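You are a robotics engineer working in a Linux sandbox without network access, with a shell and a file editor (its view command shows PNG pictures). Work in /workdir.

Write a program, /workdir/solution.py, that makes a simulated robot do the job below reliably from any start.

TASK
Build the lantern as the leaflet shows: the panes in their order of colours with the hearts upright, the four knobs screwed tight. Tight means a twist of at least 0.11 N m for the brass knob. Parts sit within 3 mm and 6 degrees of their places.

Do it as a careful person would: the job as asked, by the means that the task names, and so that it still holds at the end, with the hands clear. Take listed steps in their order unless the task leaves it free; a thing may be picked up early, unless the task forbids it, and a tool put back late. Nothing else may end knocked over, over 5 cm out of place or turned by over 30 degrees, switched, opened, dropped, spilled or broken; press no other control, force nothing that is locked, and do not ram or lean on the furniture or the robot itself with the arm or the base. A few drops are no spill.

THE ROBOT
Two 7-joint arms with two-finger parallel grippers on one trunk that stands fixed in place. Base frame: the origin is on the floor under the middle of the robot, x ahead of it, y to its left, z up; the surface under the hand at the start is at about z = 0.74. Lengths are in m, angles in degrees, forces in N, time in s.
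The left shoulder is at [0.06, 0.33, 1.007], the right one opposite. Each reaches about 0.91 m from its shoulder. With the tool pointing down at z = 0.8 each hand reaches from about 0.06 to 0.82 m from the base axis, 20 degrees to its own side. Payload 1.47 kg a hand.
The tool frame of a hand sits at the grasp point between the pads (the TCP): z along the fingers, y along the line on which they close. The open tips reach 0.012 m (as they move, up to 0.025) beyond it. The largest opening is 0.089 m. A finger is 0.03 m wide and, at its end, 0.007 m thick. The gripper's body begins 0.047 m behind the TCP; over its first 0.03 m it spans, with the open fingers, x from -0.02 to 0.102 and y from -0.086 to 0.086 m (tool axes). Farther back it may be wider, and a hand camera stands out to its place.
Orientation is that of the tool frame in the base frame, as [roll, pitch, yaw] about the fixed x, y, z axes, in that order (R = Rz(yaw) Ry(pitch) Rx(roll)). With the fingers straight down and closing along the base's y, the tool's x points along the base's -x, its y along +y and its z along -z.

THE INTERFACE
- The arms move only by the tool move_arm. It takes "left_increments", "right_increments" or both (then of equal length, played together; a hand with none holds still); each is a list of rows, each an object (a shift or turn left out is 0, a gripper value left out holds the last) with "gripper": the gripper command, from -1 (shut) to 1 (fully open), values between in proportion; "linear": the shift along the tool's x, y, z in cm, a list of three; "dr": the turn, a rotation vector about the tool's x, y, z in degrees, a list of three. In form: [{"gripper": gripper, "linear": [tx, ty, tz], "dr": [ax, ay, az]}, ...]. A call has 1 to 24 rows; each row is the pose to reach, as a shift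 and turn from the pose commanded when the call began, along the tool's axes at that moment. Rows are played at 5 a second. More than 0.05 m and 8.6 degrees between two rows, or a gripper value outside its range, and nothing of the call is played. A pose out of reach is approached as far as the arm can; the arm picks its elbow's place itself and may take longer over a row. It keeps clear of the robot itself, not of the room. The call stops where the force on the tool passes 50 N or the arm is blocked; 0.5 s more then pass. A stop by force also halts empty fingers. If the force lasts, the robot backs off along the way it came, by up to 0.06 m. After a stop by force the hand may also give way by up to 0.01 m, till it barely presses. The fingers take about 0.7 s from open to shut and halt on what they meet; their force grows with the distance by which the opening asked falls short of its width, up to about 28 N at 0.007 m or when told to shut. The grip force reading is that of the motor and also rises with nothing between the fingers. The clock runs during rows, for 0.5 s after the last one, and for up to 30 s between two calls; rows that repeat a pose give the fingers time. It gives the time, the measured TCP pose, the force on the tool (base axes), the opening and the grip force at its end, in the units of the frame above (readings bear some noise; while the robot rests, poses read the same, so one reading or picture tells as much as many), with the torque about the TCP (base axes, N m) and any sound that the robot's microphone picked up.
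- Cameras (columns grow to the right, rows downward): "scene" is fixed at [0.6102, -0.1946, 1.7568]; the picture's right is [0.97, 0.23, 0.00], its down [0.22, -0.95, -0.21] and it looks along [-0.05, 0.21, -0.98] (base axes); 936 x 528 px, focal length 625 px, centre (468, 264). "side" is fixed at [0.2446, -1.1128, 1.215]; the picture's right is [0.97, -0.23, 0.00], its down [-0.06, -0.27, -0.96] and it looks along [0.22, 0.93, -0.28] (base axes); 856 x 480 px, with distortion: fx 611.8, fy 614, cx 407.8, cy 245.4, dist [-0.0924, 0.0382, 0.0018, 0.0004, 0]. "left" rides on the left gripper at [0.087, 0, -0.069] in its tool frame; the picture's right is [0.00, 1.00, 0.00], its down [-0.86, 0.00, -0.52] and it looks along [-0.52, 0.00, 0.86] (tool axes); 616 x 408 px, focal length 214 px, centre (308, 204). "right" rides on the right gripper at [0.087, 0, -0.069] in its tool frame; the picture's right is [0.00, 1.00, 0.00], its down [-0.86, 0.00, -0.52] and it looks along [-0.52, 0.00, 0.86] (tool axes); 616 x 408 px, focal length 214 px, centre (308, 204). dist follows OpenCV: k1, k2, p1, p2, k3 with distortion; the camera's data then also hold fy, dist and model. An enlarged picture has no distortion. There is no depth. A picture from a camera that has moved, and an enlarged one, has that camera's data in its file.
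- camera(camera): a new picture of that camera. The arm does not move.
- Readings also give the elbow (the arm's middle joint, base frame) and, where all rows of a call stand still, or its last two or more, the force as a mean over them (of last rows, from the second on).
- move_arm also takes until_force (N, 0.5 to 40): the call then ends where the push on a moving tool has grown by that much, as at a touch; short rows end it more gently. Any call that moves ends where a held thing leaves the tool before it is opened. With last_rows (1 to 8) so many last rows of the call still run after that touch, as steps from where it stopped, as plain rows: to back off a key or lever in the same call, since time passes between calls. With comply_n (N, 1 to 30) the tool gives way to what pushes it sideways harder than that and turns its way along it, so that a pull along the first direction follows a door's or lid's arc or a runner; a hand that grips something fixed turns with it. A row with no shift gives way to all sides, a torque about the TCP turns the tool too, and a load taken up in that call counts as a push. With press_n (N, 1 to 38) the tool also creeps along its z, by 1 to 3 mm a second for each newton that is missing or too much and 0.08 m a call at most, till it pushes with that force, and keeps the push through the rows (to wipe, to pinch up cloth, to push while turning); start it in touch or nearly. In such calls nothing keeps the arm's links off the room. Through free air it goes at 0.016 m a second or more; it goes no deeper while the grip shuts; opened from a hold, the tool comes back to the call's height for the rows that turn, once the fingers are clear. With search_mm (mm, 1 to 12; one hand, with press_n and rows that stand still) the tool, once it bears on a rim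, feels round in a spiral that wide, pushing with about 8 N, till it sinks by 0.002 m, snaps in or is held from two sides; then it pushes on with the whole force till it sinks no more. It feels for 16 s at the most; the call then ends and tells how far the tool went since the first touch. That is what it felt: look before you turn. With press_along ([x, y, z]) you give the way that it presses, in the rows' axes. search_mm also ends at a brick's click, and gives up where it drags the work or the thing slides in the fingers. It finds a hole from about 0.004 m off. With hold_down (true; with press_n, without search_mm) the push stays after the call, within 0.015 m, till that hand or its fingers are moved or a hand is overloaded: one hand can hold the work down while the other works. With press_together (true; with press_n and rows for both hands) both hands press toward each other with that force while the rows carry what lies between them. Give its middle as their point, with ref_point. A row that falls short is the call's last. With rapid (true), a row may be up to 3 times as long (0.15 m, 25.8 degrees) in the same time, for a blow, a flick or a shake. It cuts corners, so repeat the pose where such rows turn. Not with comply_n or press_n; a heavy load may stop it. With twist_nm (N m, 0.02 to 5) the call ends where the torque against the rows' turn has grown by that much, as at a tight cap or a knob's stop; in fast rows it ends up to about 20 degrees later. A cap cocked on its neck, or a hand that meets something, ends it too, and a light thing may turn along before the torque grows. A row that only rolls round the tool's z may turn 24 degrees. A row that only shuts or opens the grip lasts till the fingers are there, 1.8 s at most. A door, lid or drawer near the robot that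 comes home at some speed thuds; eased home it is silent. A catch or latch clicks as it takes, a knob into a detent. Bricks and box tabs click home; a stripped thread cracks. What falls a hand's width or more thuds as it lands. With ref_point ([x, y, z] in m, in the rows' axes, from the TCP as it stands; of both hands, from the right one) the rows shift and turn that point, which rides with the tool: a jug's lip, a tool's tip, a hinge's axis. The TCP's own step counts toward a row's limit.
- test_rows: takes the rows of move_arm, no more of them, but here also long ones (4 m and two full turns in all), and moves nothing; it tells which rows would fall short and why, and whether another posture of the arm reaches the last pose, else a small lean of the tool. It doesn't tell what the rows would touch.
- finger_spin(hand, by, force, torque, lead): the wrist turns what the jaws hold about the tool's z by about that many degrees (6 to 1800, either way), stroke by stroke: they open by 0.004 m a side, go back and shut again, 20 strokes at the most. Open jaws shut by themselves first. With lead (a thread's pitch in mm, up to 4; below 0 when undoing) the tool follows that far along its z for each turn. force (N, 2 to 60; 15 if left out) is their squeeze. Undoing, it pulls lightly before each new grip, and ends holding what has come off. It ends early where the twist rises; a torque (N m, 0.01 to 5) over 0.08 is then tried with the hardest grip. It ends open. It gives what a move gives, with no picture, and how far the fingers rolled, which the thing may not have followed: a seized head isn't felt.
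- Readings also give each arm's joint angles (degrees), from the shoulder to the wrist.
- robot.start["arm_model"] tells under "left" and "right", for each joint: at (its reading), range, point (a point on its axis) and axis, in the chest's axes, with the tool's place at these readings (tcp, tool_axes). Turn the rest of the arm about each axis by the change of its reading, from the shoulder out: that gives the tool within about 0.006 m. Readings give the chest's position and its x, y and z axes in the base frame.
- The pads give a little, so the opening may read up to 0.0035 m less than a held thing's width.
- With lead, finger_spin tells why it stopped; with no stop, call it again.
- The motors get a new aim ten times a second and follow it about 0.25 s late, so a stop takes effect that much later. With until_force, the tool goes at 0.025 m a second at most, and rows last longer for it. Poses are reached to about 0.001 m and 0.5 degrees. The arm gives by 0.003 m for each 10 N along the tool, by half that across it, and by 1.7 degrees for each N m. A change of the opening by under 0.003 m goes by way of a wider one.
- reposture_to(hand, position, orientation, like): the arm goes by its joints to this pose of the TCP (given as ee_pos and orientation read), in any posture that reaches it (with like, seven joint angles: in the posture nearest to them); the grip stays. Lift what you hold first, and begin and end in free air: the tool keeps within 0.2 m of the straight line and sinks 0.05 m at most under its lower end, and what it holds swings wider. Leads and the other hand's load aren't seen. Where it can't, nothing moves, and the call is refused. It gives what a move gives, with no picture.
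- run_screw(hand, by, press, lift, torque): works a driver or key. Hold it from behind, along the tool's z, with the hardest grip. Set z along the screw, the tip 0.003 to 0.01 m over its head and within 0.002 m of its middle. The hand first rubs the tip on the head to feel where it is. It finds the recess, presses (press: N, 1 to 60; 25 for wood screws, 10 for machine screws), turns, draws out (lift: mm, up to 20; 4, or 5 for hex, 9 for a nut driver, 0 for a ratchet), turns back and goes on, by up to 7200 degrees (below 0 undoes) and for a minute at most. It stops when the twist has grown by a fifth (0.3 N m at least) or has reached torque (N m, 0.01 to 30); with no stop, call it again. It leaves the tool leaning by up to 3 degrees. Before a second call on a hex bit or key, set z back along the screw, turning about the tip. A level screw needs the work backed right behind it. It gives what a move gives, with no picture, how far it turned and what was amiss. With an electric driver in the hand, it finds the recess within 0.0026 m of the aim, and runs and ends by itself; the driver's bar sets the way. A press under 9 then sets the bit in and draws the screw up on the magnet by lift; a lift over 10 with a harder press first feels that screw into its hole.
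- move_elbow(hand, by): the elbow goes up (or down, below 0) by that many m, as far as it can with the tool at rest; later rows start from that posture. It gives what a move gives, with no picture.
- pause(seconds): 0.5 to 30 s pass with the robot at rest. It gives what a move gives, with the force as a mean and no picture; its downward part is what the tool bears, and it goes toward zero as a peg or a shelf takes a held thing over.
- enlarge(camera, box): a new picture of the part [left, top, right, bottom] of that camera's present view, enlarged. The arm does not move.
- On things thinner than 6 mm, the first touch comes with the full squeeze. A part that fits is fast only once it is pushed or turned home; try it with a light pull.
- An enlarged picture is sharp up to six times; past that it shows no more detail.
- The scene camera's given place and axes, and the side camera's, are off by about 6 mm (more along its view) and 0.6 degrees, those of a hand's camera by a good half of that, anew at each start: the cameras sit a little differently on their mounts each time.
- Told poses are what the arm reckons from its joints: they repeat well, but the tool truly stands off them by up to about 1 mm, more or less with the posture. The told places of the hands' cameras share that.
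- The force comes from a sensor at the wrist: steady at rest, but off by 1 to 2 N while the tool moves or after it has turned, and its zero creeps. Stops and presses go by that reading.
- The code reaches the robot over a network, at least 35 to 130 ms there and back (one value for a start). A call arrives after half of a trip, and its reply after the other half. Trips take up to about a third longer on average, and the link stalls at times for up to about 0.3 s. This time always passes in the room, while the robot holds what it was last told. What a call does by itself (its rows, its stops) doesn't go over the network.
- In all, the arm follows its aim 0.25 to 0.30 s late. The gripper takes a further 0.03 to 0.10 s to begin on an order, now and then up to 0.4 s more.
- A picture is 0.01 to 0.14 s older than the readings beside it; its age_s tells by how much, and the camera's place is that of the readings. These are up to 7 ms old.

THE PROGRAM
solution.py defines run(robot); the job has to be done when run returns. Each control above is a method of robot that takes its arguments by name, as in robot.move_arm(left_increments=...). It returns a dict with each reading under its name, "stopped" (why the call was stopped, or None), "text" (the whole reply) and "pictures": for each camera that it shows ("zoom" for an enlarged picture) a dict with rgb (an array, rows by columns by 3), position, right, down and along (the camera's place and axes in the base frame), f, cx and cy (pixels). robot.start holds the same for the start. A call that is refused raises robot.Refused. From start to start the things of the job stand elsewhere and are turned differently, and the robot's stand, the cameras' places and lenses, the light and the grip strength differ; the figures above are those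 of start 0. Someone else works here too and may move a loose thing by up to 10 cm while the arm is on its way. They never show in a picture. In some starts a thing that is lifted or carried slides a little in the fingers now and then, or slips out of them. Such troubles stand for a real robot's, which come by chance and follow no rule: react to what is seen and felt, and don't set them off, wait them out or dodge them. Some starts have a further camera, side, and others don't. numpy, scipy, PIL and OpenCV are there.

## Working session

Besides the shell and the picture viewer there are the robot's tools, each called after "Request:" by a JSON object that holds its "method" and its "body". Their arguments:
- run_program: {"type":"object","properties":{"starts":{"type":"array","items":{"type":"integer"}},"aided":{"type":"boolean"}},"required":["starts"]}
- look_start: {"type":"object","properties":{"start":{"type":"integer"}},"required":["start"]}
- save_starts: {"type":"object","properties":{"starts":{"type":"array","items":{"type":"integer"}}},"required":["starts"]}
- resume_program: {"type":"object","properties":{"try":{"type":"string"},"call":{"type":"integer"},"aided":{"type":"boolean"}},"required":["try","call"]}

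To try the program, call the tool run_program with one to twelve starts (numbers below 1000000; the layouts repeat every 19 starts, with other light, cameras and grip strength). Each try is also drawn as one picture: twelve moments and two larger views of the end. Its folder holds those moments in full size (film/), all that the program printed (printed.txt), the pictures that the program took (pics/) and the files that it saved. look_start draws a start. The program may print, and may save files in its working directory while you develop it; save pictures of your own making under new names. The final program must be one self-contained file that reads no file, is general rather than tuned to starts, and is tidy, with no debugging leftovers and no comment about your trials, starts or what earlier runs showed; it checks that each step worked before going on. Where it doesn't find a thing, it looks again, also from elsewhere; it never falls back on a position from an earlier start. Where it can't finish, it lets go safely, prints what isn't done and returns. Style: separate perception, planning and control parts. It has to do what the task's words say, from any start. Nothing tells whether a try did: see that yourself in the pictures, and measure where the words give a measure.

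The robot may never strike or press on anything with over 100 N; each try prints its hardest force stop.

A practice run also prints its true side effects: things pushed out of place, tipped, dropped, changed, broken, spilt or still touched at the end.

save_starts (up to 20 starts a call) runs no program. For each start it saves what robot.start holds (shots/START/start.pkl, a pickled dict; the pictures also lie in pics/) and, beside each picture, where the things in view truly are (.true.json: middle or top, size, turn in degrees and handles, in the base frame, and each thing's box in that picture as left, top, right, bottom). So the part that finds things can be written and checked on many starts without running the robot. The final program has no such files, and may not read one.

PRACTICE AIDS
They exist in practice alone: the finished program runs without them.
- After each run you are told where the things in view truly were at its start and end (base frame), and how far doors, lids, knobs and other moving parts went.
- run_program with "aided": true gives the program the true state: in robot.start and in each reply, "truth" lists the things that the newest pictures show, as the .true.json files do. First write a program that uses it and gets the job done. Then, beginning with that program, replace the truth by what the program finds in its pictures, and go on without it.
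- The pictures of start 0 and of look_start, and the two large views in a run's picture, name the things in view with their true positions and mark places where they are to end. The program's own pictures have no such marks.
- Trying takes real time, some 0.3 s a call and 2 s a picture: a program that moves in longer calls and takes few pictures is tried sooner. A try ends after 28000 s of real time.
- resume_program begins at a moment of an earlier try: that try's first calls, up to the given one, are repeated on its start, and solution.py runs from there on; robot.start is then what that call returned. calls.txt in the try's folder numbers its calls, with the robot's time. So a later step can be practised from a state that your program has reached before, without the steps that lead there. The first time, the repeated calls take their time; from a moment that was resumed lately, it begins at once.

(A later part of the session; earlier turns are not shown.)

```bash
cd /workdir; cat src/60*; cat dev/log.py; cat dev/common.py; cat dev/tight.py; cat mkresume.py; cat rep.py; ls dev runs
```

```text
# ======================================================================================================================
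# The job
# ======================================================================================================================

class Job:
    def __init__(self, robot):
        self.worker = Worker(robot)
        self.bench, self.steps = self.worker.bench, leaflet_steps()

    def missing(self, shape):
        return sum(slot.shape is shape and slot.name not in self.bench.built for slot in self.steps)

    # Getting to know the table

    def get_ready(self):
        """Find the base, learn the cameras' mounts from it, and find everything else."""
        worker, bench = self.worker, self.bench
        worker.park()
        view = worker.scene.view()
        sighting = find_base_roughly(view, table_places(table_outline(view), 5 * MM), 5 * MM, 15 * MM)
        if not sighting:
            raise Trouble("the base was not found")
        bench.base = Thing(BASE, upright(*sighting.pose[:2, 3], TABLE_Z, wrap(yaw_of(sighting.pose), 90)))
        for side in reversed(SIDES):
            self.calibrate_hand(side)
        change, _ = calibrate([view], [sighting], SceneCamera.MOUNT_SPREADS, bench.base, 0.3 * MM)
        worker.scene.mount, view = worker.scene.mount @ change, view.remounted(change)
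        bench.table = table_outline(view)
        bench.leaflet = find_leaflet(view, bench.table)
        self.take_stock(view)

    def calibrate_hand(self, side):
        worker, bench, camera = self.worker, self.bench, self.worker.cameras[side]
        views, sightings = [], []
        for roll in HANDEDNESS[side] * np.array([125, 5, -115]):
            outward = azimuth(side, bench.base.pose[:3, 3])
            position = at_height(moved(bench.base.pose, -45 * MM * toward(outward)), bench.skyline + 45 * MM)[:3, 3]
            worker.travel(within_reach(side, tool_down(position, outward + roll), 15 * MM), side, WIDEST, rest=3)
            if camera.white is None:
                camera.white = camera.view().white
            doubt = 15 * MM if sightings else 40 * MM
            view = camera.view([bench.base], doubt)
            sighting = find_base_roughly(view, places_near(bench.base.pose, doubt, 3 * MM), 3 * MM, 5 * MM)
            if not sighting:
                raise Lost("the base is not where it was seen")
            sighting = turned_like(sighting, bench.base.pose)
            bench.base = Thing(BASE, upright(*sighting.pose[:2, 3], TABLE_Z, yaw_of(sighting.pose)))
            views.append(view)
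            sightings.append(sighting)
        change, base = calibrate(views, sightings, HandCamera.MOUNT_SPREADS, bench.base, 10 * MM)
        if base.support < SURE:
            raise Trouble(f"the views of the {side} camera don't agree")
        camera.mount, bench.base = camera.mount @ change, base

    def take_stock(self, view):
        """Find all loose parts, and the holders under them, in a view of the whole table."""
        bench = self.bench
        bench.loose = []

        def find(shape, step, count):
            places = table_places(bench.table, step, [thing for thing in (bench.leaflet, bench.base) if thing])
            return find_standing(view, shape, places, step, bench.things(but=bench.holders), count)[:count]

        def hold(holder):
            bench.holders = [thing for thing in bench.holders if thing.shape is not holder.shape] + [holder]

        if self.missing(ROOF):
            for roof in find(ROOF, 5 * MM, 1):
                bench.loose.append(roof)
                hold(Thing(REST, at_height(roof.pose, TABLE_Z)))
        stands = find(FULL_STAND, 4 * MM, 1) if self.missing(POST) == 4 else []
        if stands:
            hold(Thing(STAND, at_height(stands[0].pose, TABLE_Z)))
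            bench.loose += [Thing(POST, stands[0].pose @ upright(*peg, POST.foot), stands[0].support)
                            for peg in rectangle(PEG_OFFSET, PEG_OFFSET)]
        for shape in (POST, *PANES.values(), KNOB, LIGHT)[len(stands):]:
            if self.missing(shape):
                bench.loose += find(shape, 3 * MM, self.missing(shape))
        panes = [thing for thing in bench.loose if thing.shape in PANES.values()]
        if len(panes) == 4:
            hold(rack_under(panes))
        for thing in bench.loose:
            thing.pose = at_height(thing.pose, TABLE_Z + thing.shape.foot)

    def survey(self):
        self.worker.park()
        view = self.worker.scene.view()
        self.bench.lantern = find_lantern(view, self.bench.lantern, table_places(self.bench.table, 5 * MM))
        self.take_stock(view)

    def bring_base_near(self):
        """Slide the base by its ring to where both hands reach its rods."""
        worker, bench = self.worker, self.bench
        for _ in range(4):
            slide = plan_base_slide(bench)
            if np.allclose(slide.goal, bench.base.pose):
                return
            if not slide.in_the_way:
                break
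            thing = slide.in_the_way[0]
            worker.put_aside(thing, ["left" if thing.shape is LIGHT else "right"], thing.middle, [slide.swept])
        transfer = plan_transfer(bench, bench.base, [bench.base.pose], 0.1, worker.readiness)
        if transfer is None:
            return
        over = within_reach(transfer.side, at_height(transfer.pick, bench.skyline + 25 * MM))
        worker.travel(over, transfer.side, transfer.grasp.opening)
        hold = inverse(bench.base.pose) @ transfer.pick
        worker.look_at_lantern()
        worker.expect_free(worker.hand.go(raised(bench.base.pose @ hold, 20 * MM), step=STEADY))
        worker.close_on(bench.base.pose @ hold, transfer.grasp)
        worker.hand.go(slide.goal @ hold, step=5 * MM, until_force=8)
        bench.base = Thing(BASE, at_height(worker.hand.aim @ inverse(hold), TABLE_Z))
        worker.hand.grip(transfer.grasp.opening)
        worker.rise()
        worker.look_at_lantern()
        if apart(bench.base.pose, slide.goal) > 10 * MM:
            raise Trouble("the base didn't slide all the way")

    # The leaflet's steps

    def fetch(self, slot):
        """Pick up a part for the slot, moving it to a handier place first if need be. Returns the transfer."""
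        worker, bench = self.worker, self.bench
        tilts = (0,) if slot.shape in (KNOB, LIGHT) else LEANS

        def plan(thing):
            return plan_transfer(bench, thing, [bench.place_of(slot)], slot.entry + SIGHTING_GAP, worker.readiness,
                                 tilts, None if slot.shape in (KNOB, LIGHT) else bench.base.pose[:3, 3])

        parts = [thing for thing in bench.loose if thing.shape is slot.shape]
        if not parts:
            raise Lost(f"no {slot.shape.name} is in sight")
        rated = [(transfer.cost, thing) for thing, transfer in zip(parts, map(plan, parts)) if transfer]
        if rated:
            return worker.take(min(rated, key=lambda option: option[0])[1], plan)
        place = bench.place_of(slot)[:3, 3]
        sides = [side for side in ("right", "left") if reach_margin(side, tool_down(place + (0, 0, 0.06), 0)) > 5 * MM]
        thing = worker.put_aside(parts[0], sides[:1], parts[0].middle)
        if not plan(thing):
            raise Trouble(f"no hand can bring the {slot.name} to its place")
        return worker.take(thing, plan)

    def sight(self, slot, in_base):
        """Hold the load over its place and see both in one picture. Returns the view, the lantern and the load."""
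        worker, bench = self.worker, self.bench
        goal = bench.base.pose @ in_base
        over = at_height(goal, max(goal[2, 3] + slot.entry + SIGHTING_GAP, TABLE_Z + ROD_TOP + 10 * MM))
        if slot.shape in PANES.values():
            over = moved(over, 14 * MM * over[:3, 1] * np.sign(over[:3, 1] @ (SHOULDERS[worker.side] - over[:3, 3])))
        tool = within_reach(worker.side, worker.tool_for(over))
        worker.travel(worker.beside(tool) if slot.shape is ROOF else tool, rest=3)
        view = worker.camera.view([*bench.lantern, Thing(slot.shape, worker.load_pose)], 5 * MM)
        held = worker.measure_load(view)
        return view, worker.track_lantern(view, [held]), held

    def install(self, slot):
        worker, bench = self.worker, self.bench
        transfer = self.fetch(slot)
        place = transfer.place
        if slot.shape is KNOB:
            place = tool_down(place[:3, 3], azimuth(worker.side, place[:3, 3]) + MOST_ROLL)
        in_base = inverse(bench.base.pose) @ place @ inverse(transfer.grasp.pose)
        for tries_left in (2, 1, 0):
            view, lantern, held = self.sight(slot, in_base)
            goal = lantern[0].pose @ in_base
            try:
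                if slot.shape is KNOB:
                    start_knob(worker, slot, goal)
                elif slot.shape in PANES.values():
                    slide_in(worker, goal, *find_grooves(view, lantern, goal, [held]))
                else:
                    thread_on(worker, slot, goal)
                break
            except Trouble:
                if not tries_left or not worker.load:
                    raise
        bench.built[slot.name] = Thing(slot.shape, bench.place_of(slot))
        if slot.shape is KNOB:
            screw_down(worker.hand, transfer.grasp.opening)
            tighten(worker.hand, transfer.grasp.opening)
        worker.let_go()
        self.inspect(slot)

    def inspect(self, slot):
        """See that the part sits in its place."""
        view, lantern = self.worker.look_at_lantern()
        part = lantern[1 + list(self.bench.built).index(slot.name)]
        seen = fit([view], [part], resting(slot.shape, 2 * MM, 1.0), [thing for thing in lantern if thing is not part])[0]
        return inverse(part.pose) @ seen.pose, seen.support

    def persist(self, step, *arguments, tries=5):
        """Do a step, and after a trouble make the hand free, look around and do it again."""
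        for tries_left in reversed(range(tries)):
            try:
                return step(*arguments)
            except Trouble as trouble:
                print(f"Trouble: {trouble}")
                if not tries_left:
                    raise
                if self.worker.load:
                    self.worker.set_down(self.worker.load.origin)
                if isinstance(trouble, Lost) and self.bench.table is not None:
                    self.survey()

    def prepare(self):
        for side, hand in self.worker.hands.items():
            hand.swing_to(parking_pose(side))
        self.persist(self.get_ready)
        self.persist(self.bring_base_near)

    def build(self):
        self.prepare()
        for slot in self.steps:
            if slot.name not in self.bench.built:
                self.persist(self.install, slot)
        self.worker.park()


def run(robot):
    job = Job(robot)
    try:
        job.build()
    except Trouble as trouble:
        print(f"Not done: {trouble}")
import pickle, time, traceback, os
np.set_printoptions(precision=1,suppress=True,linewidth=200)
_LOG=open('log.txt','w'); _G={'n':0,'calls':0,'views':{}}
def L(*a):
    w=_G.get('w'); print('%4.0f #%d'%(w.link.readings['time'] if w else 0,_G['calls']),*a,file=_LOG,flush=True)
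def P6(p): return '[%.1f %.1f %.1f|%.1f %.1f %.1f]'%(*(p[:3,3]*1000),*lean_of(p)[:2],yaw_of(p))
def D6(p): return '[%.2f %.2f %.2f|%.2f %.2f %.2f]'%(*(p[:3,3]*1000),*turn_of(p))
def TH(t): return 'None' if t is None else '%s %s %.2f'%(t.shape.name,P6(t.pose),t.support)
def hook(owner,name,after=None,before=None):
    f=owner[name] if isinstance(owner,dict) else getattr(owner,name)
    def g(*a,**k):
        if before: before(*a,**k)
        r=f(*a,**k)
        if after: after(r,*a,**k)
        return r
    owner.__setitem__(name,g) if isinstance(owner,dict) else setattr(owner,name,g)
def _call(r,link,control,**k):
    _G['calls']+=1
    if r.get('truth') and r.get('pictures'): _G['truth']=r['truth']
    t=r.get('text','')
    for word in('thud','crack','click'):
        if word in t: L('SOUND',word)
    if r.get('stopped') and 'as much as was asked' not in r['stopped']: L('STOP',r['stopped'][:150])
def _view(v,cam,*a,**k):
    n=_G['n']=_G['n']+1; name='v%03d'%n; v.cache['name']=name
    cv2.imwrite(name+'.png',v.rgb[...,::-1]); w=_G['w']; h=getattr(cam,'hand',None)
    _G['views'][name]=dict(picture={k:v.picture[k] for k in('f','cx','cy')},pose=v.pose,white=v.white,tool=h and h.pose,opening=h and h.opening,side=h and h.side,truth=_G.get('truth'),
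        things=[(t.shape.name,t.pose) for t in w.bench.things()],nl=len(w.bench.lantern),table=w.bench.table,load=w.load and (w.load.shape.name,w.load.in_tool))
    pickle.dump(_G['views'],open('views.pkl','wb'))
def _state(job,*a,**k):
    w,b=job.worker,job.bench; pk=lambda t:t and (t.shape.name,t.pose)
    pickle.dump(dict(side=w.side,aims={s:h.aim for s,h in w.hands.items()},cams={s:(c.mount,c.white,c.seat) for s,c in w.cameras.items()},scene=w.scene.mount,table=b.table,leaflet=pk(b.leaflet),base=pk(b.base),
        holders=[pk(t) for t in b.holders],loose=[pk(t) for t in b.loose],built={k:pk(t) for k,t in b.built.items()}),open('state%d.pkl'%_G['calls'],'wb'))
    L('=====',*[getattr(x,'name',getattr(x,'__name__','')) for x in a])
VN=lambda v:v.cache.get('name')
hook(Worker,'__init__',lambda r,w,*a:_G.update(w=w))
hook(Link,'call',_call); hook(HandCamera,'view',_view); hook(SceneCamera,'view',_view); hook(Job,'persist',None,_state)
_ti=Trouble.__init__
Trouble.__init__=lambda s,*a:(_ti(s,*a),L('TROUBLE',*a))[0]
_g=globals()
hook(_g,'calibrate',lambda r,*a:L('calib',D6(r[0]),TH(r[1])))
hook(_g,'refind',lambda r,v,t,*a:L('refind',VN(v),TH(r),'' if r is None else (r.pose-t.pose)[:3,3]*1000))
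hook(_g,'fit_lantern',lambda r,v,l,*a:L('lantern',VN(v),r and D6(inverse(l[0].pose)@r[0].pose),r and ' '.join('%.2f'%t.support for t in r)))
hook(_g,'fit_in_hand',lambda r,v,sh,tool,it,*a:L('inhand',VN(v),'d',(inverse(tool)@r.pose-it)[:3,3]*1000,turn_of(inverse(tool)@r.pose@inverse(it)),'%.2f'%r.support))
hook(_g,'find_grooves',lambda r,v,l,p,*a:L('grooves',*[apply(inverse(p),x)*1000 for x in r]))
hook(_g,'plan_base_slide',lambda r,b:L('slide',P6(r.goal),[t.shape.name for t in r.in_the_way]))
hook(_g,'roll_on',lambda r,h,a,*k:L('roll',r,'%.0f -> j7 %.0f z %.1f'%(a,h.roll,h.pose[2,3]*1000),'F',h.force,'tw',h.twist))
hook(Job,'take_stock',lambda r,j,*a:L('stock','; '.join('%s %.0f %.0f %.2f'%(t.shape.name[:5],*(t.pose[:2,3]*1000),t.support) for t in j.bench.loose)))
hook(Hand,'feel_toward',lambda r,h,p,f,s:L('  feel',r,'off',(h.pose-p)[:3,3]*1000,'F',h.force,'w %.1f'%(h.opening*1000)))
hook(Hand,'settle_at',lambda r,h,p,pt=(0,0,0),*a:L('  settle',(apply(h.pose,pt)-apply(p,pt))*1000))
hook(Worker,'take',lambda r,w,t,*a:L('took',r.side,TH(t),'cost %.1f w %.1f j3 %.0f'%(r.cost,w.hand.opening*1000,w.hand.elbow_swing)))
hook(Job,'inspect',lambda r,*a:r and L('inspect',D6(r[0]),'%.2f'%r[1]))
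hook(_g,'tighten',lambda r,*a:L('twists',np.round(np.array(r)*100)))
def _posts(r,w,*a):
    v,Ln=r
    if not any(t.shape is ROOF for t in Ln): L('posts',*['%.1f/%.2f'%(wrap(yaw_of(q.pose)-yaw_of(p.pose)),q.support) for p in Ln if p.shape is POST for q in fit([v],[p],(.6*MM,.6*MM,0,.4,.4,5),[t for t in Ln if t is not p],raised(p.pose,.1),2*MM)],
        'true',*[wrap(t['yaw']-b['yaw'],90) for p in Ln if p.shape is POST for t in _G.get('truth') or [] if t['name']=='grooved post' and np.hypot(*(t['centre'][:2]-p.pose[:2,3]))<.01 for b in _G['truth'] if b['name']=='lantern base'])
hook(Worker,'look_at_lantern',_posts)
_run=run
def run(robot):
    try: _run(robot)
    except Exception: L(traceback.format_exc()); print(traceback.format_exc()[-600:])
import sys,glob,pickle,time
sys.path.insert(0,'/workdir')
from mont import mont
for _f in sorted(glob.glob('/workdir/src/*.py')): exec(compile(open(_f).read(),_f,'exec'))
np.set_printoptions(precision=2,suppress=True,linewidth=200)
SH={'lantern base':BASE,'grooved post':POST,'roof frame':ROOF,'brass knob':KNOB,'battery tea light':LIGHT,**{c+' pane':s for c,s in PANES.items()}}
def truth_things(tr): return [Thing(SH[t['name']],upright(*t['centre'][:2],t['foot_top_z'][0],t['yaw'])) for t in tr if t['name'] in SH]
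def loadrun(d):
    o=pickle.load(open(d+'/out.pkl','rb'))
    for k,v in o.items():
        if k not in('truth','start'): v['rgb']=cv2.imread(f'{d}/{k}.png')[...,::-1].copy()
    return o
def V_(P,white=None,change=np.eye(4)): return View(P,told_pose(P)@change,white,[Thing(gripper_shape(P["opening"]),P["tool"])] if "tool" in P else [])
def mosaic(o):
    P=dict(o['scene']); P['rgb']=np.vstack([np.hstack([o[f't{i}{j}']['rgb'] for i in range(3)]) for j in range(3)]); P['f']*=3; P['cx']*=3; P['cy']*=3; return P
def draw(view,things,others=(),im=None):
    im=view.rgb.copy() if im is None else im
    for t in things:
        for u in Outline(view,t,[*things,*others]).pixels: cv2.circle(im,tuple(int(a) for a in np.round(u*16)),10,(0,255,255),-1,cv2.LINE_AA,4)
    return im
def err(t,T):
    c=[u for u in T if u.shape is t.shape]
    if not c: return None
    u=min(c,key=lambda u:apart(u.pose,t.pose)); return np.r_[(t.pose-u.pose)[:3,3]*1000,wrap(yaw_of(t.pose)-yaw_of(u.pose),t.shape.symmetry or 1e-9)].round(1)
import json
def truth_bench(s):
    T={}
    for f in glob.glob(f'shots/{s}/pics/*.true.json'):
        d=json.load(open(f)); d=d if isinstance(d,list) else d['things']
        for t in d: T[(t['name'],tuple(t['centre']))]=t
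    A=truth_things(T.values()); b=Bench(); b.base=[t for t in A if t.shape is BASE][0]; b.base=turned_like(b.base,np.eye(4)); b.loose=[t for t in A if t.shape is not BASE]
    PP=[t for t in A if t.shape is POST]; r=[t for t in A if t.shape is ROOF][0]
    b.holders=[Thing(STAND,upright(*np.mean([x.pose[:2,3] for x in PP],0),.74,yaw_of(PP[0].pose))),rack_under([t for t in A if 'pane' in t.shape.name]),Thing(REST,at_height(r.pose,.74))]
    return b
ALL={s.name:s for s in [BASE,POST,ROOF,KNOB,LIGHT,LEAFLET,STAND,RACK,REST,*PANES.values()]}
_VC={}
def lv(run,name):
    """view, things, record"""
    d=glob.glob(f'/workdir/runs/{run}*')[0]
    if d not in _VC: _VC[d]=pickle.load(open(d+'/views.pkl','rb'))
    if isinstance(name,int): name='v%03d'%name
    r=_VC[d][name]; f=glob.glob(f'{d}/{name}.*')[0]
    P=dict(r['picture'],rgb=cv2.imread(f)[...,::-1].copy())
    v=View(P,r['pose'],r['white'],[Thing(gripper_shape(r['opening']),r['tool'])] if r['side'] else [])
    v.cache['name']=name
    return v,[Thing(ALL[n],p) for n,p in r['things']],r
def lantern_of(T,r):
    i=[t.shape for t in T].index(BASE); return T[i:i+r['nl']]
def show(ims,cols=2,scale=1,out='v/a.png'):
    fs=[]
    for i,im in enumerate(ims):
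        f=f'/tmp/s{i}.png'; cv2.imwrite(f,im[...,::-1]); fs.append(f)
    mont(fs,out,cols,scale)
def crop(v,T,t,k=3,m=12):
    px=v.project(t.corners); lo=np.clip(px.min(0)-m,0,None).astype(int); hi=np.minimum(px.max(0)+m,v.size).astype(int)
    im=cv2.resize(v.rgb,None,fx=k,fy=k,interpolation=cv2.INTER_CUBIC); im=(255*(im/255.)**.6).astype(np.uint8)
    for u in Outline(v,t,T,6).pixels: cv2.circle(im,tuple(int(a) for a in np.round(((u+.5)*k-.5)*16)),14,(0,255,255),-1,cv2.LINE_AA,4)
    return im[lo[1]*k:hi[1]*k,lo[0]*k:hi[0]*k]
def _build(job):
    job.prepare(); w=job.worker; b=job.bench
    for slot in job.steps: job.persist(job.install,slot,tries=3)
    if int(b.base.pose[0,3]*1e5)%2:
        for slot in job.steps[-3:]:
            g=grasps_of(KNOB,(0,))[0]; p=(b.place_of(slot)@g.pose)[:3,3]; pick=tool_down(p,azimuth('right',p)+100)
            w.travel(raised(pick,.035),'right',g.opening); w.look_at_lantern(); p=(b.place_of(slot)@g.pose)[:3,3]; pick=tool_down(p,azimuth('right',p)+100)
            h=w.hand; z=h.twist; w.close_on(pick,g); r=[]; last=slot is job.steps[-1]
            for i in range(22 if last else 3): h.go(h.aim@rigid(turn=(0,0,7 if last else 1.5)),rest=2); r.append(round(100*(h.twist-z)))
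            L('retest',r); h.grip(g.opening); w.rise()
    w.park()
Job.build=_build
"""mkresume.py RUN CALL [RUN CALL ...] -> dev/resume.py ; the state is chosen by the start's time"""
import sys,pickle,base64,glob,os
S={}
for run,call in zip(sys.argv[1::2],sys.argv[2::2]):
    s=pickle.load(open(f'runs/{run}/state{call}.pkl','rb')); s['call']=int(call)
    if run.startswith('010'):
        M=pickle.load(open('/tmp/M.pkl','rb'))[run]; s['cams']={k:(M[k],*v[1:]) for k,v in s['cams'].items()}
    t=[float(l.split()[1]) for l in open(f'runs/{run}/calls.txt') if l.split()[0]==call][0]; S[t]=s
open('dev/resume.py','w').write('''import base64
_S=pickle.loads(base64.b64decode(%r))
def _resume(job):
    w,b=job.worker,job.bench; s=_S[min(_S,key=lambda t:abs(t-w.link.readings['time']+1))]; _G['calls']+=s['call']
    ALL={x.name:x for x in [BASE,POST,ROOF,KNOB,LIGHT,LEAFLET,STAND,RACK,REST,*PANES.values()]}; up=lambda t:t and Thing(ALL[t[0]],t[1],1.)
    w.side=s['side']; w.scene.mount=s['scene']; b.table=s['table']; b.leaflet=up(s['leaflet']); b.base=up(s['base'])
    b.holders=[up(t) for t in s['holders']]; b.loose=[up(t) for t in s['loose']]; b.built={k:up(t) for k,t in s['built'].items()}
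    for k in SIDES: w.hands[k].aim=s['aims'][k]; c=w.cameras[k]; c.mount,c.white,c.seat=s['cams'][k]
    for k,v in s.get('job',{}).items(): setattr(job,k,v)
Job.prepare=_resume
'''%base64.b64encode(pickle.dumps(S)))
def rep(f,*pairs):
    import glob
    f=glob.glob(f'/workdir/src/{f}*')[0] if '/' not in f else f
    s=open(f).read()
    for a,b in zip(pairs[::2],pairs[1::2]):
        if isinstance(a,tuple):
            i=s.index(a[0]); j=s.index(a[1],i+1) if a[1] else len(s); s=s[:i]+b+s[j:]
        else:
            assert s.count(a)==1,(s.count(a),a); s=s.replace(a,b)
    open(f,'w').write(s)
dev:
a1.py
a2.py
alib.py
common.py
e1.py
e2.py
e3.py
e4.py
geo.py
geo2.py
geo3.py
lib0.py
log.py
plansim.py
resume.py
tables.pkl
tight.py

runs:
002_start1
003_start0
004_start0
005_start0
006_start11
006_start13
006_start18
006_start24
006_start3
006_start31
006_start35
006_start8
007_start10
007_start13
007_start17
008_start17
009_start13
010_start13
010_start17
010_start3
011_start3
012_start100
012_start101
012_start102
012_start106
012_start107
012_start108
012_start110
012_start111
012_start112
012_start113
012_start96
012_start97
```

```bash
cd /workdir; grep -v "  settle\|  feel" runs/012_start96/log.txt | cut -c1-170 | head -150
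```

```text
  14 #6 ===== get_ready
  40 #25 calib [-2.89 0.06 -2.14|0.19 -0.56 0.08] base [634.4 72.0 740.0|-0.0 0.0 -10.8] 0.95
 127 #37 calib [2.06 -2.19 -1.06|0.14 -0.13 -0.09] base [634.6 72.4 740.0|-0.0 0.0 -10.6] 0.91
 127 #37 calib [-2.58 0.00 7.08|0.09 0.06 0.26] base [634.6 72.3 740.0|-0.0 0.0 -10.5] 0.98
 127 #37 stock roof  650 410 0.99; post 626 282 0.92; post 622 222 0.92; post 682 218 0.92; post 686 278 0.92; blue  692 -135 0.81; green 602 -135 0.81; yello 561 -141 0.
 127 #37 ===== bring_base_near
 127 #37 slide [544.6 52.4 740.0|-0.0 0.0 -10.6] ['tea light']
 161 #39 refind v010 tea light [518.4 112.8 739.9|0.5 -0.1 -0.0] 0.62 [ 0.  -0.2 -0.1]
 175 #46 took left tea light [518.5 112.8 740.0|1.2 -0.1 -0.0] 0.62 cost 0.3 w 36.7 j3 30
 180 #48 inhand v012 d [-0.  -0.1 -0.1] [ 0.  -0.4 -0. ] 0.52
 191 #53 slide [544.6 52.4 740.0|-0.0 0.0 -10.6] []
 194 #55 lantern v013 [-0.06 0.33 -0.40|0.01 -0.06 -0.01] 0.93
 194 #55 posts true
 211 #63 lantern v014 [0.66 -0.79 -0.19|0.00 -0.04 -0.40] 0.93
 211 #63 posts true
 211 #63 ===== install back left post
 215 #65 refind v015 post [622.1 223.1 750.9|0.1 -0.2 -4.0] 0.94 [-0.4  1.3 -1.1]
 234 #73 took left post [621.4 222.4 751.6|0.1 -0.1 -4.1] 0.94 cost 1.9 w 20.1 j3 12
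 243 #76 inhand v017 d [-0.8  0.5 -1. ] [-0.2 -0.1  0. ] 0.95
 243 #76 lantern v017 [0.01 1.15 -0.09|0.02 -0.06 0.01] 0.97
 263 #85 lantern v018 [-0.25 0.07 -0.55|-0.18 -0.10 0.28] 0.97 0.97
 263 #85 posts -0.6/0.96 true -1.0
 263 #85 inspect [0.08 -0.47 -0.24|-0.22 0.07 -0.48] 0.96
 263 #85 ===== install back right post
 272 #88 refind v019 post [680.1 217.9 751.0|-0.3 0.3 176.3] 0.98 [-2.2 -0.2 -1. ]
 292 #96 took left post [681.0 218.8 752.0|-0.1 -0.1 176.5] 0.98 cost 1.0 w 20.1 j3 20
 299 #99 inhand v021 d [ 0.1 -0.2 -0.8] [0.2 0.1 0. ] 0.96
 299 #99 lantern v021 [0.68 -0.67 0.09|-0.07 -0.09 0.19] 0.94 0.86
 316 #106 lantern v022 [0.03 0.11 -0.09|0.01 -0.10 -0.20] 0.96 0.63 0.96
 316 #106 posts -1.4/0.84 -0.6/0.97 true -1.0 -1.0
 316 #106 inspect [-0.10 -0.22 -0.27|-0.00 -0.03 -0.64] 0.97
 316 #106 ===== install front right post
 322 #108 refind v023 post [684.1 278.8 750.6|-0.2 -0.3 -94.3] 0.91 [-1.9  0.8 -1.4]
 336 #114 took left post [684.1 278.7 751.3|0.1 -0.1 -94.0] 0.91 cost 0.9 w 20.1 j3 4
 342 #116 inhand v025 d [-0.4 -0.1  2.5] [ 0.  -0.3  0. ] 0.97
 342 #116 lantern v025 [-0.16 -0.86 0.19|-0.14 -0.09 0.01] 0.96 0.94 0.83
 360 #124 lantern v026 [0.15 0.25 -0.29|-0.21 -0.05 0.07] 0.96 0.96 0.75 0.92
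 360 #124 posts -0.6/0.98 -0.9/0.71 -0.8/0.92 true -1.0 -1.0 -1.0
 360 #124 inspect [-0.08 -0.18 -0.28|0.03 0.07 -0.79] 0.93
 360 #124 ===== install front left post
 364 #126 refind v027 post [625.3 281.1 751.2|-0.3 -0.3 -93.3] 0.93 [-0.8 -0.5 -0.8]
 380 #132 took left post [625.1 281.6 752.1|-0.1 -0.5 -93.5] 0.93 cost 0.8 w 20.1 j3 6
 384 #133 STOP stopped in row 14 (left hand): the held thing left the tool; the commanded pose is now the measured one
 384 #133 TROUBLE the post slipped out of the fingers
 389 #146 lantern v029 [-0.85 0.73 0.01|-0.05 0.03 -0.16] 0.99 0.81 0.95 0.91
 389 #146 stock roof  650 410 0.99; post 606 254 0.94; blue  692 -134 0.81; green 602 -135 0.79; yello 561 -141 0.56; red p 647 -135 0.79; knob 692 -55 0.98; knob 577 -25
 409 #150 refind v030 post [604.9 254.3 750.5|0.1 -0.3 -94.4] 0.93 [-1.5 -0.1 -1.5]
 426 #158 took left post [605.4 254.7 751.2|0.1 -0.2 -94.6] 0.93 cost 0.6 w 20.1 j3 5
 430 #160 inhand v032 d [ 0.   0.3 -0.9] [-0.2  0.5  0.1] 0.95
 430 #160 lantern v032 [0.01 -0.74 0.10|-0.02 -0.04 -0.01] 0.97 0.82 0.95 0.89
 447 #167 lantern v033 [0.06 0.10 -0.45|-0.05 -0.10 0.31] 0.96 0.95 0.80 0.85 0.94
 447 #167 posts -0.5/0.96 -0.7/0.97 -0.8/0.81 -0.4/0.95 true -1.0 -1.0 -1.0 -1.0
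 447 #167 inspect [-0.09 0.05 -0.06|0.13 0.11 -0.45] 0.94
 447 #167 ===== install tea light
 451 #169 refind v034 tea light [520.5 200.1 739.8|-0.0 0.3 -0.0] 0.65 [-0.4 -0.2 -0.2]
 464 #175 took left tea light [520.6 199.9 740.3|-0.2 0.9 -0.0] 0.65 cost 1.4 w 37.2 j3 6
 468 #177 inhand v036 d [-0.3 -0.  -0.8] [-0.  -0.4 -0. ] 0.32
 468 #177 lantern v036 [0.39 0.10 -0.09|0.06 -0.07 -0.32] 0.96 0.72 0.94 0.78 0.73
 482 #184 lantern v037 [-0.00 0.09 -0.06|0.03 -0.08 -0.06] 0.95 0.61 0.92 0.83 0.78 0.88
 482 #184 posts -0.2/0.86 -0.6/0.92 -0.4/0.83 -0.8/0.78 true -1.0 -1.0 -1.0 -1.0
 482 #184 inspect [-0.83 -0.56 -0.18|-0.12 0.14 0.00] 0.87
 482 #184 ===== install blue pane
 496 #191 refind v038 blue pane [692.4 -135.6 749.8|-0.3 0.1 90.2] 0.89 [ 0.4 -1.1 -0.2]
 510 #198 took right blue pane [692.3 -134.7 749.9|-0.3 0.0 90.1] 0.89 cost 1.5 w 4.8 j3 7
 515 #200 inhand v040 d [-0.1  0.4 -0.3] [-0.2  0.2  0.3] 0.94
 515 #200 lantern v040 [-0.78 0.80 -0.34|-0.04 -0.04 0.19] 0.90 0.98 0.68 0.83 0.90 0.78
 515 #200 grooves [ 39.9   0.2 100. ] [-39.2  -0.2 100. ]
 540 #212 lantern v041 [0.07 -0.59 0.33|-0.09 -0.03 -0.03] 0.92 0.96 0.78 0.88 0.89 0.83 0.91
 540 #212 posts 0.1/0.97 -0.6/0.90 -1.2/0.91 0.2/0.88 true 0.0 -1.0 -1.0 -1.0
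 540 #212 inspect [-1.44 -1.20 0.91|-0.40 0.09 0.36] 1.00
 540 #212 ===== install green pane
 544 #214 refind v042 green pane [602.5 -135.6 749.8|0.0 0.0 90.1] 1.00 [ 0.7 -0.7 -0.2]
 557 #220 took right green pane [602.5 -135.6 750.0|-0.1 -0.0 90.1] 1.00 cost 1.7 w 4.8 j3 9
 562 #222 inhand v044 d [-0.5 -0.1 -0.2] [ 0.  -0.2  0.3] 0.99
 562 #222 lantern v044 [0.11 -0.17 0.09|0.03 0.06 -0.31] 0.97 0.94 0.85 0.88 0.82 0.95 0.99
 562 #222 grooves [ 38.4   0.3 100. ] [-39.3  -0.2 100. ]
 590 #236 lantern v045 [-0.17 -0.17 0.35|-0.09 0.11 0.06] 0.95 0.91 0.82 0.85 0.78 0.68 0.97 0.98
 590 #236 posts 0.1/0.90 -1.0/0.95 -0.3/0.86 0.2/0.82 true 0.0 -1.0 -1.0 0.0
 590 #236 inspect [-0.30 -0.14 -0.76|-0.01 0.04 -0.20] 1.00
 590 #236 ===== install yellow pane
 594 #238 refind v046 yellow pane [557.5 -136.1 750.0|0.1 0.0 90.1] 1.00 [-4.   5.3 -0. ]
 610 #246 took right yellow pane [557.4 -135.8 750.0|0.2 0.1 90.2] 1.00 cost 1.0 w 4.8 j3 6
 615 #248 inhand v048 d [ 0.8 -0.1 -0.8] [-0.   0.6  0.4] 0.97
 615 #248 lantern v048 [1.06 0.18 0.62|0.00 0.08 -0.09] 0.95 0.91 0.92 0.91 0.85 0.90 1.00 0.97
 615 #248 grooves [ 39.   -0.2 100. ] [-39.    0.1 100. ]
 642 #261 lantern v049 [-0.32 0.39 -0.19|-0.14 0.17 0.32] 0.87 0.91 0.36 0.76 0.77 0.53 0.70 0.78 1.00
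 642 #261 posts -0.0/0.90 -2.5/0.92 0.7/0.94 -0.3/0.88 true 0.0 -3.0 1.0 0.0
 642 #261 inspect [-0.00 0.17 -0.23|-0.00 -0.14 -0.48] 1.00
 642 #261 ===== install red pane
 646 #263 refind v050 red pane [647.4 -135.1 749.3|0.1 -0.0 89.9] 0.99 [ 0.6 -0.4 -0.7]
 662 #271 took right red pane [647.9 -133.8 749.2|0.2 -0.2 90.1] 0.99 cost 0.9 w 4.8 j3 9
 665 #272 SOUND thud
 665 #272 STOP stopped in row 10 (right hand): the held thing left the tool; the commanded pose is now the measured one
 665 #272 TROUBLE the red pane slipped out of the fingers
 670 #285 lantern v052 [-0.46 0.24 0.71|-0.09 0.06 0.10] 0.95 0.85 0.83 0.87 1.00 0.61 1.00 1.00 0.51
 670 #285 stock roof  650 410 0.98; red p 641 -133 0.58; knob 692 -55 0.99; knob 630 -65 0.98; knob 577 -251 0.98; knob 690 -211 0.93
 685 #289 refind v053 red pane [641.7 -135.9 749.3|-0.1 -0.1 89.9] 0.87 [ 1.1 -3.1 -0.7]
 700 #297 took right red pane [641.6 -134.1 748.9|0.3 -0.0 90.0] 0.87 cost 0.9 w 4.8 j3 6
 705 #299 inhand v055 d [ 2.5 -0.2 -1.7] [0.1 0.4 0.2] 0.95
 705 #299 lantern v055 [-0.01 -1.13 0.88|-0.19 -0.01 -0.36] 0.80 0.60 0.75 0.82 0.99 0.76 0.97 0.98 0.99
 705 #299 grooves [ 38.9  -0.4 100. ] [-38.8  -0.1 100. ]
 734 #313 lantern v056 [-0.15 -0.41 0.92|-0.31 -0.05 -0.24] 0.80 0.61 0.75 0.78 0.82 0.71 0.96 0.67 0.95 0.66
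 734 #313 posts 0.6/0.69 -1.9/0.89 1.3/0.89 0.4/0.78 true 0.0 -3.0 1.0 0.0
 734 #313 inspect [-0.06 -0.58 0.50|-0.07 -0.08 0.14] 0.97
 734 #313 ===== install roof frame
 748 #320 refind v057 roof frame [648.4 410.4 759.7|-0.2 -0.2 80.8] 0.99 [-1.8  0.4 -0.3]
 761 #326 took left roof frame [648.1 410.8 759.6|0.0 0.0 80.8] 0.99 cost 2.3 w 31.3 j3 4
 768 #329 inhand v059 d [ 0.2 -0.2 -0.5] [0.4 0.  0.4] 0.95
 768 #329 lantern v059 [1.01 0.71 0.34|-0.18 0.03 0.27] 0.80 0.81 0.78 0.00 0.99 0.17 0.99 0.96 0.82 0.86
 808 #352 lantern v060 [-1.05 0.79 -0.51|-0.24 0.07 0.04] 0.55 0.36 0.00 0.41 0.38 0.06 0.00 0.00 0.00 0.00 0.87
 808 #352 inspect [0.00 0.13 0.13|0.09 0.00 0.03] 0.90
 808 #352 ===== install back left knob
 815 #354 refind v061 knob [631.0 -64.7 739.7|0.0 -0.1 -0.0] 0.97 [ 0.6  0.4 -0.3]
 831 #362 took left knob [631.1 -64.8 740.1|-0.1 -0.1 0.0] 0.97 cost 1.3 w 21.6 j3 36
 841 #365 inhand v063 d [ 0.1  0.  -0.2] [ 0.   0.1 -0. ] 0.78
 841 #365 lantern v063 [0.15 0.33 -0.36|-0.15 -0.09 -0.02] 0.71 0.34 0.48 0.00 0.18 0.39 0.00 0.00 0.00 0.00 0.93
 852 #369 roll False 337 -> j7 -147 z 899.1 F [ 2.7  0.  -0.3] tw 0.03
 875 #377 roll False 336 -> j7 -145 z 898.3 F [ 1.4  0.7 -0.1] tw 0.01
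 895 #382 roll False 336 -> j7 -146 z 897.8 F [ 1.2  1.1 -0.3] tw 0.01
 914 #387 roll False 336 -> j7 -146 z 896.5 F [ 1.3  1.  -0.1] tw 0.0
 932 #392 roll False 336 -> j7 -146 z 896.7 F [1.4 1.3 0. ] tw 0.03
 950 #397 roll False 336 -> j7 -146 z 895.8 F [1.4 0.5 0.2] tw 0.03
 967 #402 STOP stopped in row 11 (left hand): the torque grew by the amount asked; the commanded pose is now the measured one
 967 #402 roll True 336 -> j7 11 z 894.3 F [0.2 1.9 1. ] tw -0.14
 999 #424 TROUBLE the knob turns without getting tight
1003 #425 STOP stopped in row 19 (left hand): the force on the tool passed its limit at 74 N (the readings are from after the stop); the commanded pose is now the me
1003 #425 TROUBLE the left hand was stopped: stopped in row 19 (left hand): the force on the tool passed its limit at 74 N (the readings are from after the stop); the com
```

View /workdir/start0/pics/000_scene.png

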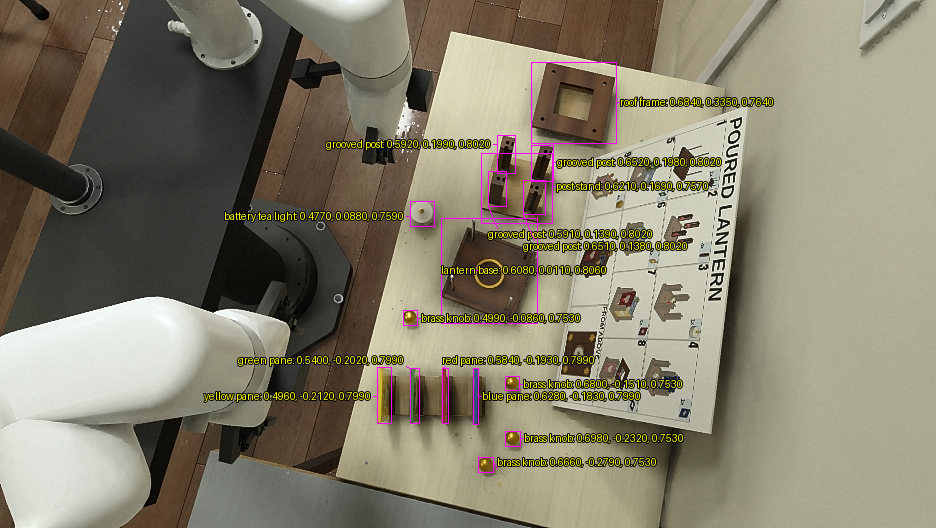

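```bash
cd /workdir; for s in 100 101 106 110 111 97 102 107 108 112 113; do echo "== $s $(tail -1 runs/012_start$s/log.txt | cut -c1-60)"; grep "TROUBLE\|SOUND" runs/012_start$s/log.txt | cut -c1-110 | head -7; done; grep -h inhand runs/012*/log.txt | wc -l; cat runs/012_start96/calls.txt | sed -n 130,134p | cut -c1-200; ls runs/012_start96 | grep -v "^v0\|state"; free -m
```

```text
== 100 1114 #575 TROUBLE the pane's first corner doesn't find its g
 609 #266 TROUBLE the yellow pane sticks on its way down
 661 #297 TROUBLE the pane's first corner doesn't find its groove
 710 #328 TROUBLE the pane's first corner doesn't find its groove
 808 #384 TROUBLE the pane's second corner doesn't find its groove
 859 #417 TROUBLE the pane's second corner doesn't find its groove
 914 #452 TROUBLE the pane's second corner doesn't find its groove
1010 #507 TROUBLE the pane's first corner doesn't find its groove
== 101 1483 #682 TROUBLE the knob doesn't go onto its rod
1081 #437 TROUBLE the lantern is not where it was seen
1184 #499 TROUBLE the knob doesn't go onto its rod
1242 #536 TROUBLE the knob doesn't go onto its rod
1244 #538 TROUBLE the lantern is not where it was seen
1372 #608 TROUBLE the knob doesn't go onto its rod
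1427 #645 TROUBLE the knob doesn't go onto its rod
1483 #682 TROUBLE the knob doesn't go onto its rod
== 106  901 #357 TROUBLE the left hand was stopped: stopped in row 
 895 #356 TROUBLE the knob turns without getting tight
 901 #357 TROUBLE the left hand was stopped: stopped in row 24 (left hand): the force on the tool passed its l
== 110  675 #320 TROUBLE the left hand was stopped: stopped in row 
 656 #315 TROUBLE the knob's thread hasn't caught
 668 #319 TROUBLE the lantern is not where it was seen
 675 #320 TROUBLE the left hand was stopped: stopped in row 18 (left hand): the force on the tool passed its l
== 111 1287 #575 TROUBLE the right hand was stopped: stopped in row
 348 #114 TROUBLE the tea light has moved
 359 #118 TROUBLE the tea light is not where it was seen
 509 #196 TROUBLE the pane's second corner doesn't find its groove
 571 #233 TROUBLE the pane's second corner doesn't find its groove
 626 #265 TROUBLE the pane's second corner doesn't find its groove
 800 #347 TROUBLE the yellow pane sticks on its way down
 856 #382 TROUBLE the pane's first corner doesn't find its groove
== 97  872 #422 TROUBLE the pane's first corner doesn't find its g
 501 #202 TROUBLE the left hand was stopped: stopped in row 6 (left hand): the force on the tool changed by as
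 532 #220 TROUBLE the yellow pane sticks on its way down
 562 #238 TROUBLE the yellow pane sticks on its way down
 630 #273 TROUBLE the yellow pane sticks on its way down
 664 #293 TROUBLE the yellow pane sticks on its way down
 698 #313 TROUBLE the yellow pane sticks on its way down
 779 #360 TROUBLE the pane's first corner doesn't find its groove
== 102   14 #6 ===== get_ready
== 107   14 #6 ===== get_ready
== 108   70 #36 calib [5.49 -13.14 -9.70|-0.42 -0.56 0.21] base [54
== 112  421 #159 TROUBLE the tea light is not where it was seen
 364 #125 TROUBLE the tea light slipped out of the fingers
 389 #139 SOUND thud
 394 #142 TROUBLE the tea light is not where it was seen
 421 #159 TROUBLE the tea light is not where it was seen
== 113   65 #35 calib [2.01 -6.55 -3.68|-0.29 0.05 0.48] base [634.
118
130 376.7 s move_arm
131 378.5 s move_arm
132 380.5 s move_arm
133 383.9 s move_arm
134 385.1 s move_arm
calls.txt
film
film.png
log.txt
pics
printed.txt
solution.py
views.pkl
               total        used        free      shared  buff/cache   available
Mem:            3984         328        3529          13         350        3656
Swap:              0           0           0
```

```bash
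cd /workdir; sed -n '/install yellow/,$p' runs/012_start97/log.txt | cut -c1-150 | head -48; echo; sed -n '/install yellow/,$p' runs/012_start111/log.txt | cut -c1-150 | head -32
```

```text
 464 #185 ===== install yellow pane
 468 #187 refind v040 yellow pane [476.8 -110.5 749.6|0.0 0.2 89.8] 0.97 [ 0.5  0.3 -0.4]
 474 #190   settle [-0.  -0.3 -0. ]
 477 #191   feel False off [ 0.2 -0.4 -0.2] F [ 0.1 -0.1  0. ] w 24.0
 481 #193 took left yellow pane [477.0 -110.7 749.3|-0.1 0.1 89.8] 0.97 cost 1.0 w 4.8 j3 3
 486 #195 inhand v042 d [-3.2  0.3  9.8] [ 0.  -4.   0.1] 0.72
 486 #195 lantern v042 [0.06 -0.44 -0.04|-0.02 -0.02 -0.29] 0.93 0.80 0.82 0.94 0.79 0.89 0.87 1.00
 486 #195 grooves [ 39.    0.4 100. ] [-38.7  -0.2 100. ]
 492 #198   settle [-0.5  0.4 -0. ]
 494 #199   feel False off [ 0.2 -0.4  0.2] F [-0.2  0.1 -0.5] w 4.8
 496 #200   settle [-0.2  0.  -0.4]
 498 #201   feel False off [ 0.3 -0.   0.1] F [-0.1 -0.1 -0.5] w 4.8
 501 #202 TROUBLE the left hand was stopped: stopped in row 6 (left hand): the force on the tool changed by as much as was asked; the commanded pose n
 503 #204 inhand v043 d [-0.7 -0.1  0.4] [-0.  -1.5  0.1] 0.87
 503 #204 lantern v043 [0.06 0.11 -0.66|-0.02 0.02 0.64] 0.92 0.84 0.83 0.87 0.84 0.82 0.77 1.00
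 503 #204 grooves [ 39.1   0.2 100. ] [-38.8  -0.3 100. ]
 510 #207   settle [ 0.4  0.1 -0.3]
 512 #208   feel False off [ 0.2 -0.2  0.5] F [ 0.3  0.1 -0.3] w 4.8
 514 #209   settle [-0.2  0.   0.2]
 516 #210   feel False off [0.4 0.  0.4] F [ 0.  -0.2 -0.2] w 4.8
 520 #212   feel True off [-0.1  0.4 79.9] F [-0.5 -0.4  0.8] w 4.8
 522 #213   feel True off [-0.4  0.1 11.8] F [ 0.  -0.2  0.9] w 4.8
 524 #215   feel True off [ 0.6 -0.4 80. ] F [-0.1 -0.1  1. ] w 4.8
 526 #216   feel True off [ 0.1 -0.3 11.9] F [-0.1  0.1  0.9] w 4.8
 529 #218   feel True off [ 0.2 -0.8 79.7] F [-0.6 -0.1  0.6] w 4.8
 531 #219   feel True off [ 0.4 -0.9 11.9] F [-0.4  0.   0.9] w 4.8
 532 #220 TROUBLE the yellow pane sticks on its way down
 534 #222 inhand v044 d [0.6 0.1 0.3] [-0.   0.1  0.1] 0.88
 534 #222 lantern v044 [-0.14 -0.62 -0.42|-0.02 0.03 0.08] 0.96 0.83 0.89 0.79 0.81 0.84 0.84 1.00
 534 #222 grooves [ 39.6  -0.  100. ] [-38.5  -0.4 100. ]
 537 #223   settle [-0.1 -0.2  0.2]
 540 #224   feel False off [ 0.2 -0.1 -0.3] F [-0.1  0.2 -0.4] w 4.8
 544 #227   settle [-0.4 -0.2  0.1]
 547 #228   feel False off [ 0.4 -0.2  0.3] F [ 0.   0.1 -0.6] w 4.8
 550 #230   feel True off [ 0.2 -0.2 83.6] F [-0.4  0.   0.6] w 4.8
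 552 #231   feel True off [ 0.2  0.3 16.9] F [-0.1 -0.4  1. ] w 4.8
 555 #233   feel True off [ 0.4 -0.4 81.7] F [0.  0.1 0.8] w 4.8
 557 #234   feel True off [ 0.4 -0.7 13. ] F [-0.2  0.   0.5] w 4.8
 560 #236   feel True off [ 0.3 -0.1 79.3] F [-0.1 -0.1  0.2] w 4.8
 561 #237   feel True off [ 0.3 -0.5 12. ] F [0.  0.2 0.8] w 4.8
 562 #238 TROUBLE the yellow pane sticks on its way down
 568 #240 inhand v045 d [-0.1 -0.3  0.9] [ 0.  -0.  -0.1] 0.82
 570 #241   settle [-0.2 -0.1 -0.1]
 572 #242   feel False off [ 0.1 -0.1  0.2] F [-0.1  0.  -0.5] w 4.8
 574 #243   feel False off [ 0.7  0.5 -0.1] F [ 0.2  0.  -0.6] w 4.8
 580 #247 refind v046 yellow pane [477.2 -106.2 749.7|0.3 0.1 89.6] 0.95 [0.  4.4 0.1]
 586 #250   settle [ 0.1  0.4 -0. ]
 589 #251   feel False off [ 0.2 -0.8 -0.3] F [ 0.  -0.1 -0.2] w 24.0

 742 #319 ===== install yellow pane
 747 #321 refind v049 yellow pane [490.7 -232.3 749.6|0.0 0.2 76.4] 0.75 [-0.5  1.3 -0.4]
 753 #324   settle [-0.  -0.1  0. ]
 756 #325   feel False off [ 0.5  0.1 -0.3] F [0.1 0.1 0. ] w 23.9
 759 #327 took right yellow pane [491.0 -232.5 749.8|-0.0 0.1 76.4] 0.75 cost 1.0 w 5.3 j3 1
 765 #329 inhand v051 d [ 4.4 -0.1  9.8] [ 0.1  4.2 -0. ] 0.71
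 765 #329 lantern v051 [0.72 0.60 -0.05|-0.05 -0.10 -0.38] 0.93 0.68 0.83 0.82 0.85 0.90 0.99 1.00
 765 #329 grooves [ 38.9   0.1 100. ] [-39.1   0.4 100. ]
 772 #332   settle [ 0.3 -0.4  0.6]
 774 #333   feel False off [-0.3  0.1  1.2] F [-1.3 -2.3  0.3] w 5.7
 780 #336   settle [0.7 0.1 0.3]
 782 #337   feel False off [-0.4 -0.1 -0.3] F [-0.6 -1.6 -0.2] w 5.7
 788 #339   feel True off [-0.2 -0.6 23.2] F [-0.7 -2.4 -0.6] w 5.3
 789 #340   feel True off [-0.1 -0.4 11.9] F [-1.1 -3.1  0.2] w 5.3
 792 #342   feel True off [ 0.6 -0.5 23.4] F [-0.4 -2.5 -0.1] w 5.3
 794 #343   feel True off [ 0.5 -0.8 11.4] F [-0.6 -2.9  0.1] w 5.3
 796 #345   feel True off [ 0.8 -0.2 23.5] F [-0.6 -2.2 -0.5] w 5.3
 798 #346   feel True off [ 0.9 -0.6 11. ] F [-1.1 -2.8  0.7] w 5.3
 800 #347 TROUBLE the yellow pane sticks on its way down
 803 #349 inhand v052 d [-8.5 -0.1 11. ] [ 0.  -6.7  0.3] 0.47
 803 #349 lantern v052 [-0.51 3.53 -0.32|-0.01 0.13 -0.58] 0.93 0.79 0.53 0.33 0.86 0.83 1.00 1.00
 803 #349 grooves [ 38.6   0.1 100. ] [-39.3   1.6 100. ]
 810 #352   settle [0.7 0.7 1.1]
 812 #353   feel True off [0.3 0.3 7. ] F [0.1 0.  1.1] w 5.3
 818 #357   settle [ 0.1 -0.5  1.3]
 819 #358   feel True off [ 0.2 -0.4  7.3] F [ 0.2 -0.1  1.2] w 5.3
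 826 #362   settle [-0.3 -0.5  1.4]
 828 #363   feel True off [-0.2  0.2  7.3] F [-0.1 -0.1  1.1] w 5.3
 833 #367   settle [ 0.2 -0.2  1.3]
 835 #368   feel True off [ 0.4 -0.5  7.3] F [-0.3  0.1  1. ] w 5.3
 841 #372   settle [-0.1  0.4  1.4]
 843 #373   feel True off [0.  0.  7.3] F [-0.1  0.3  1. ] w 4.9
```

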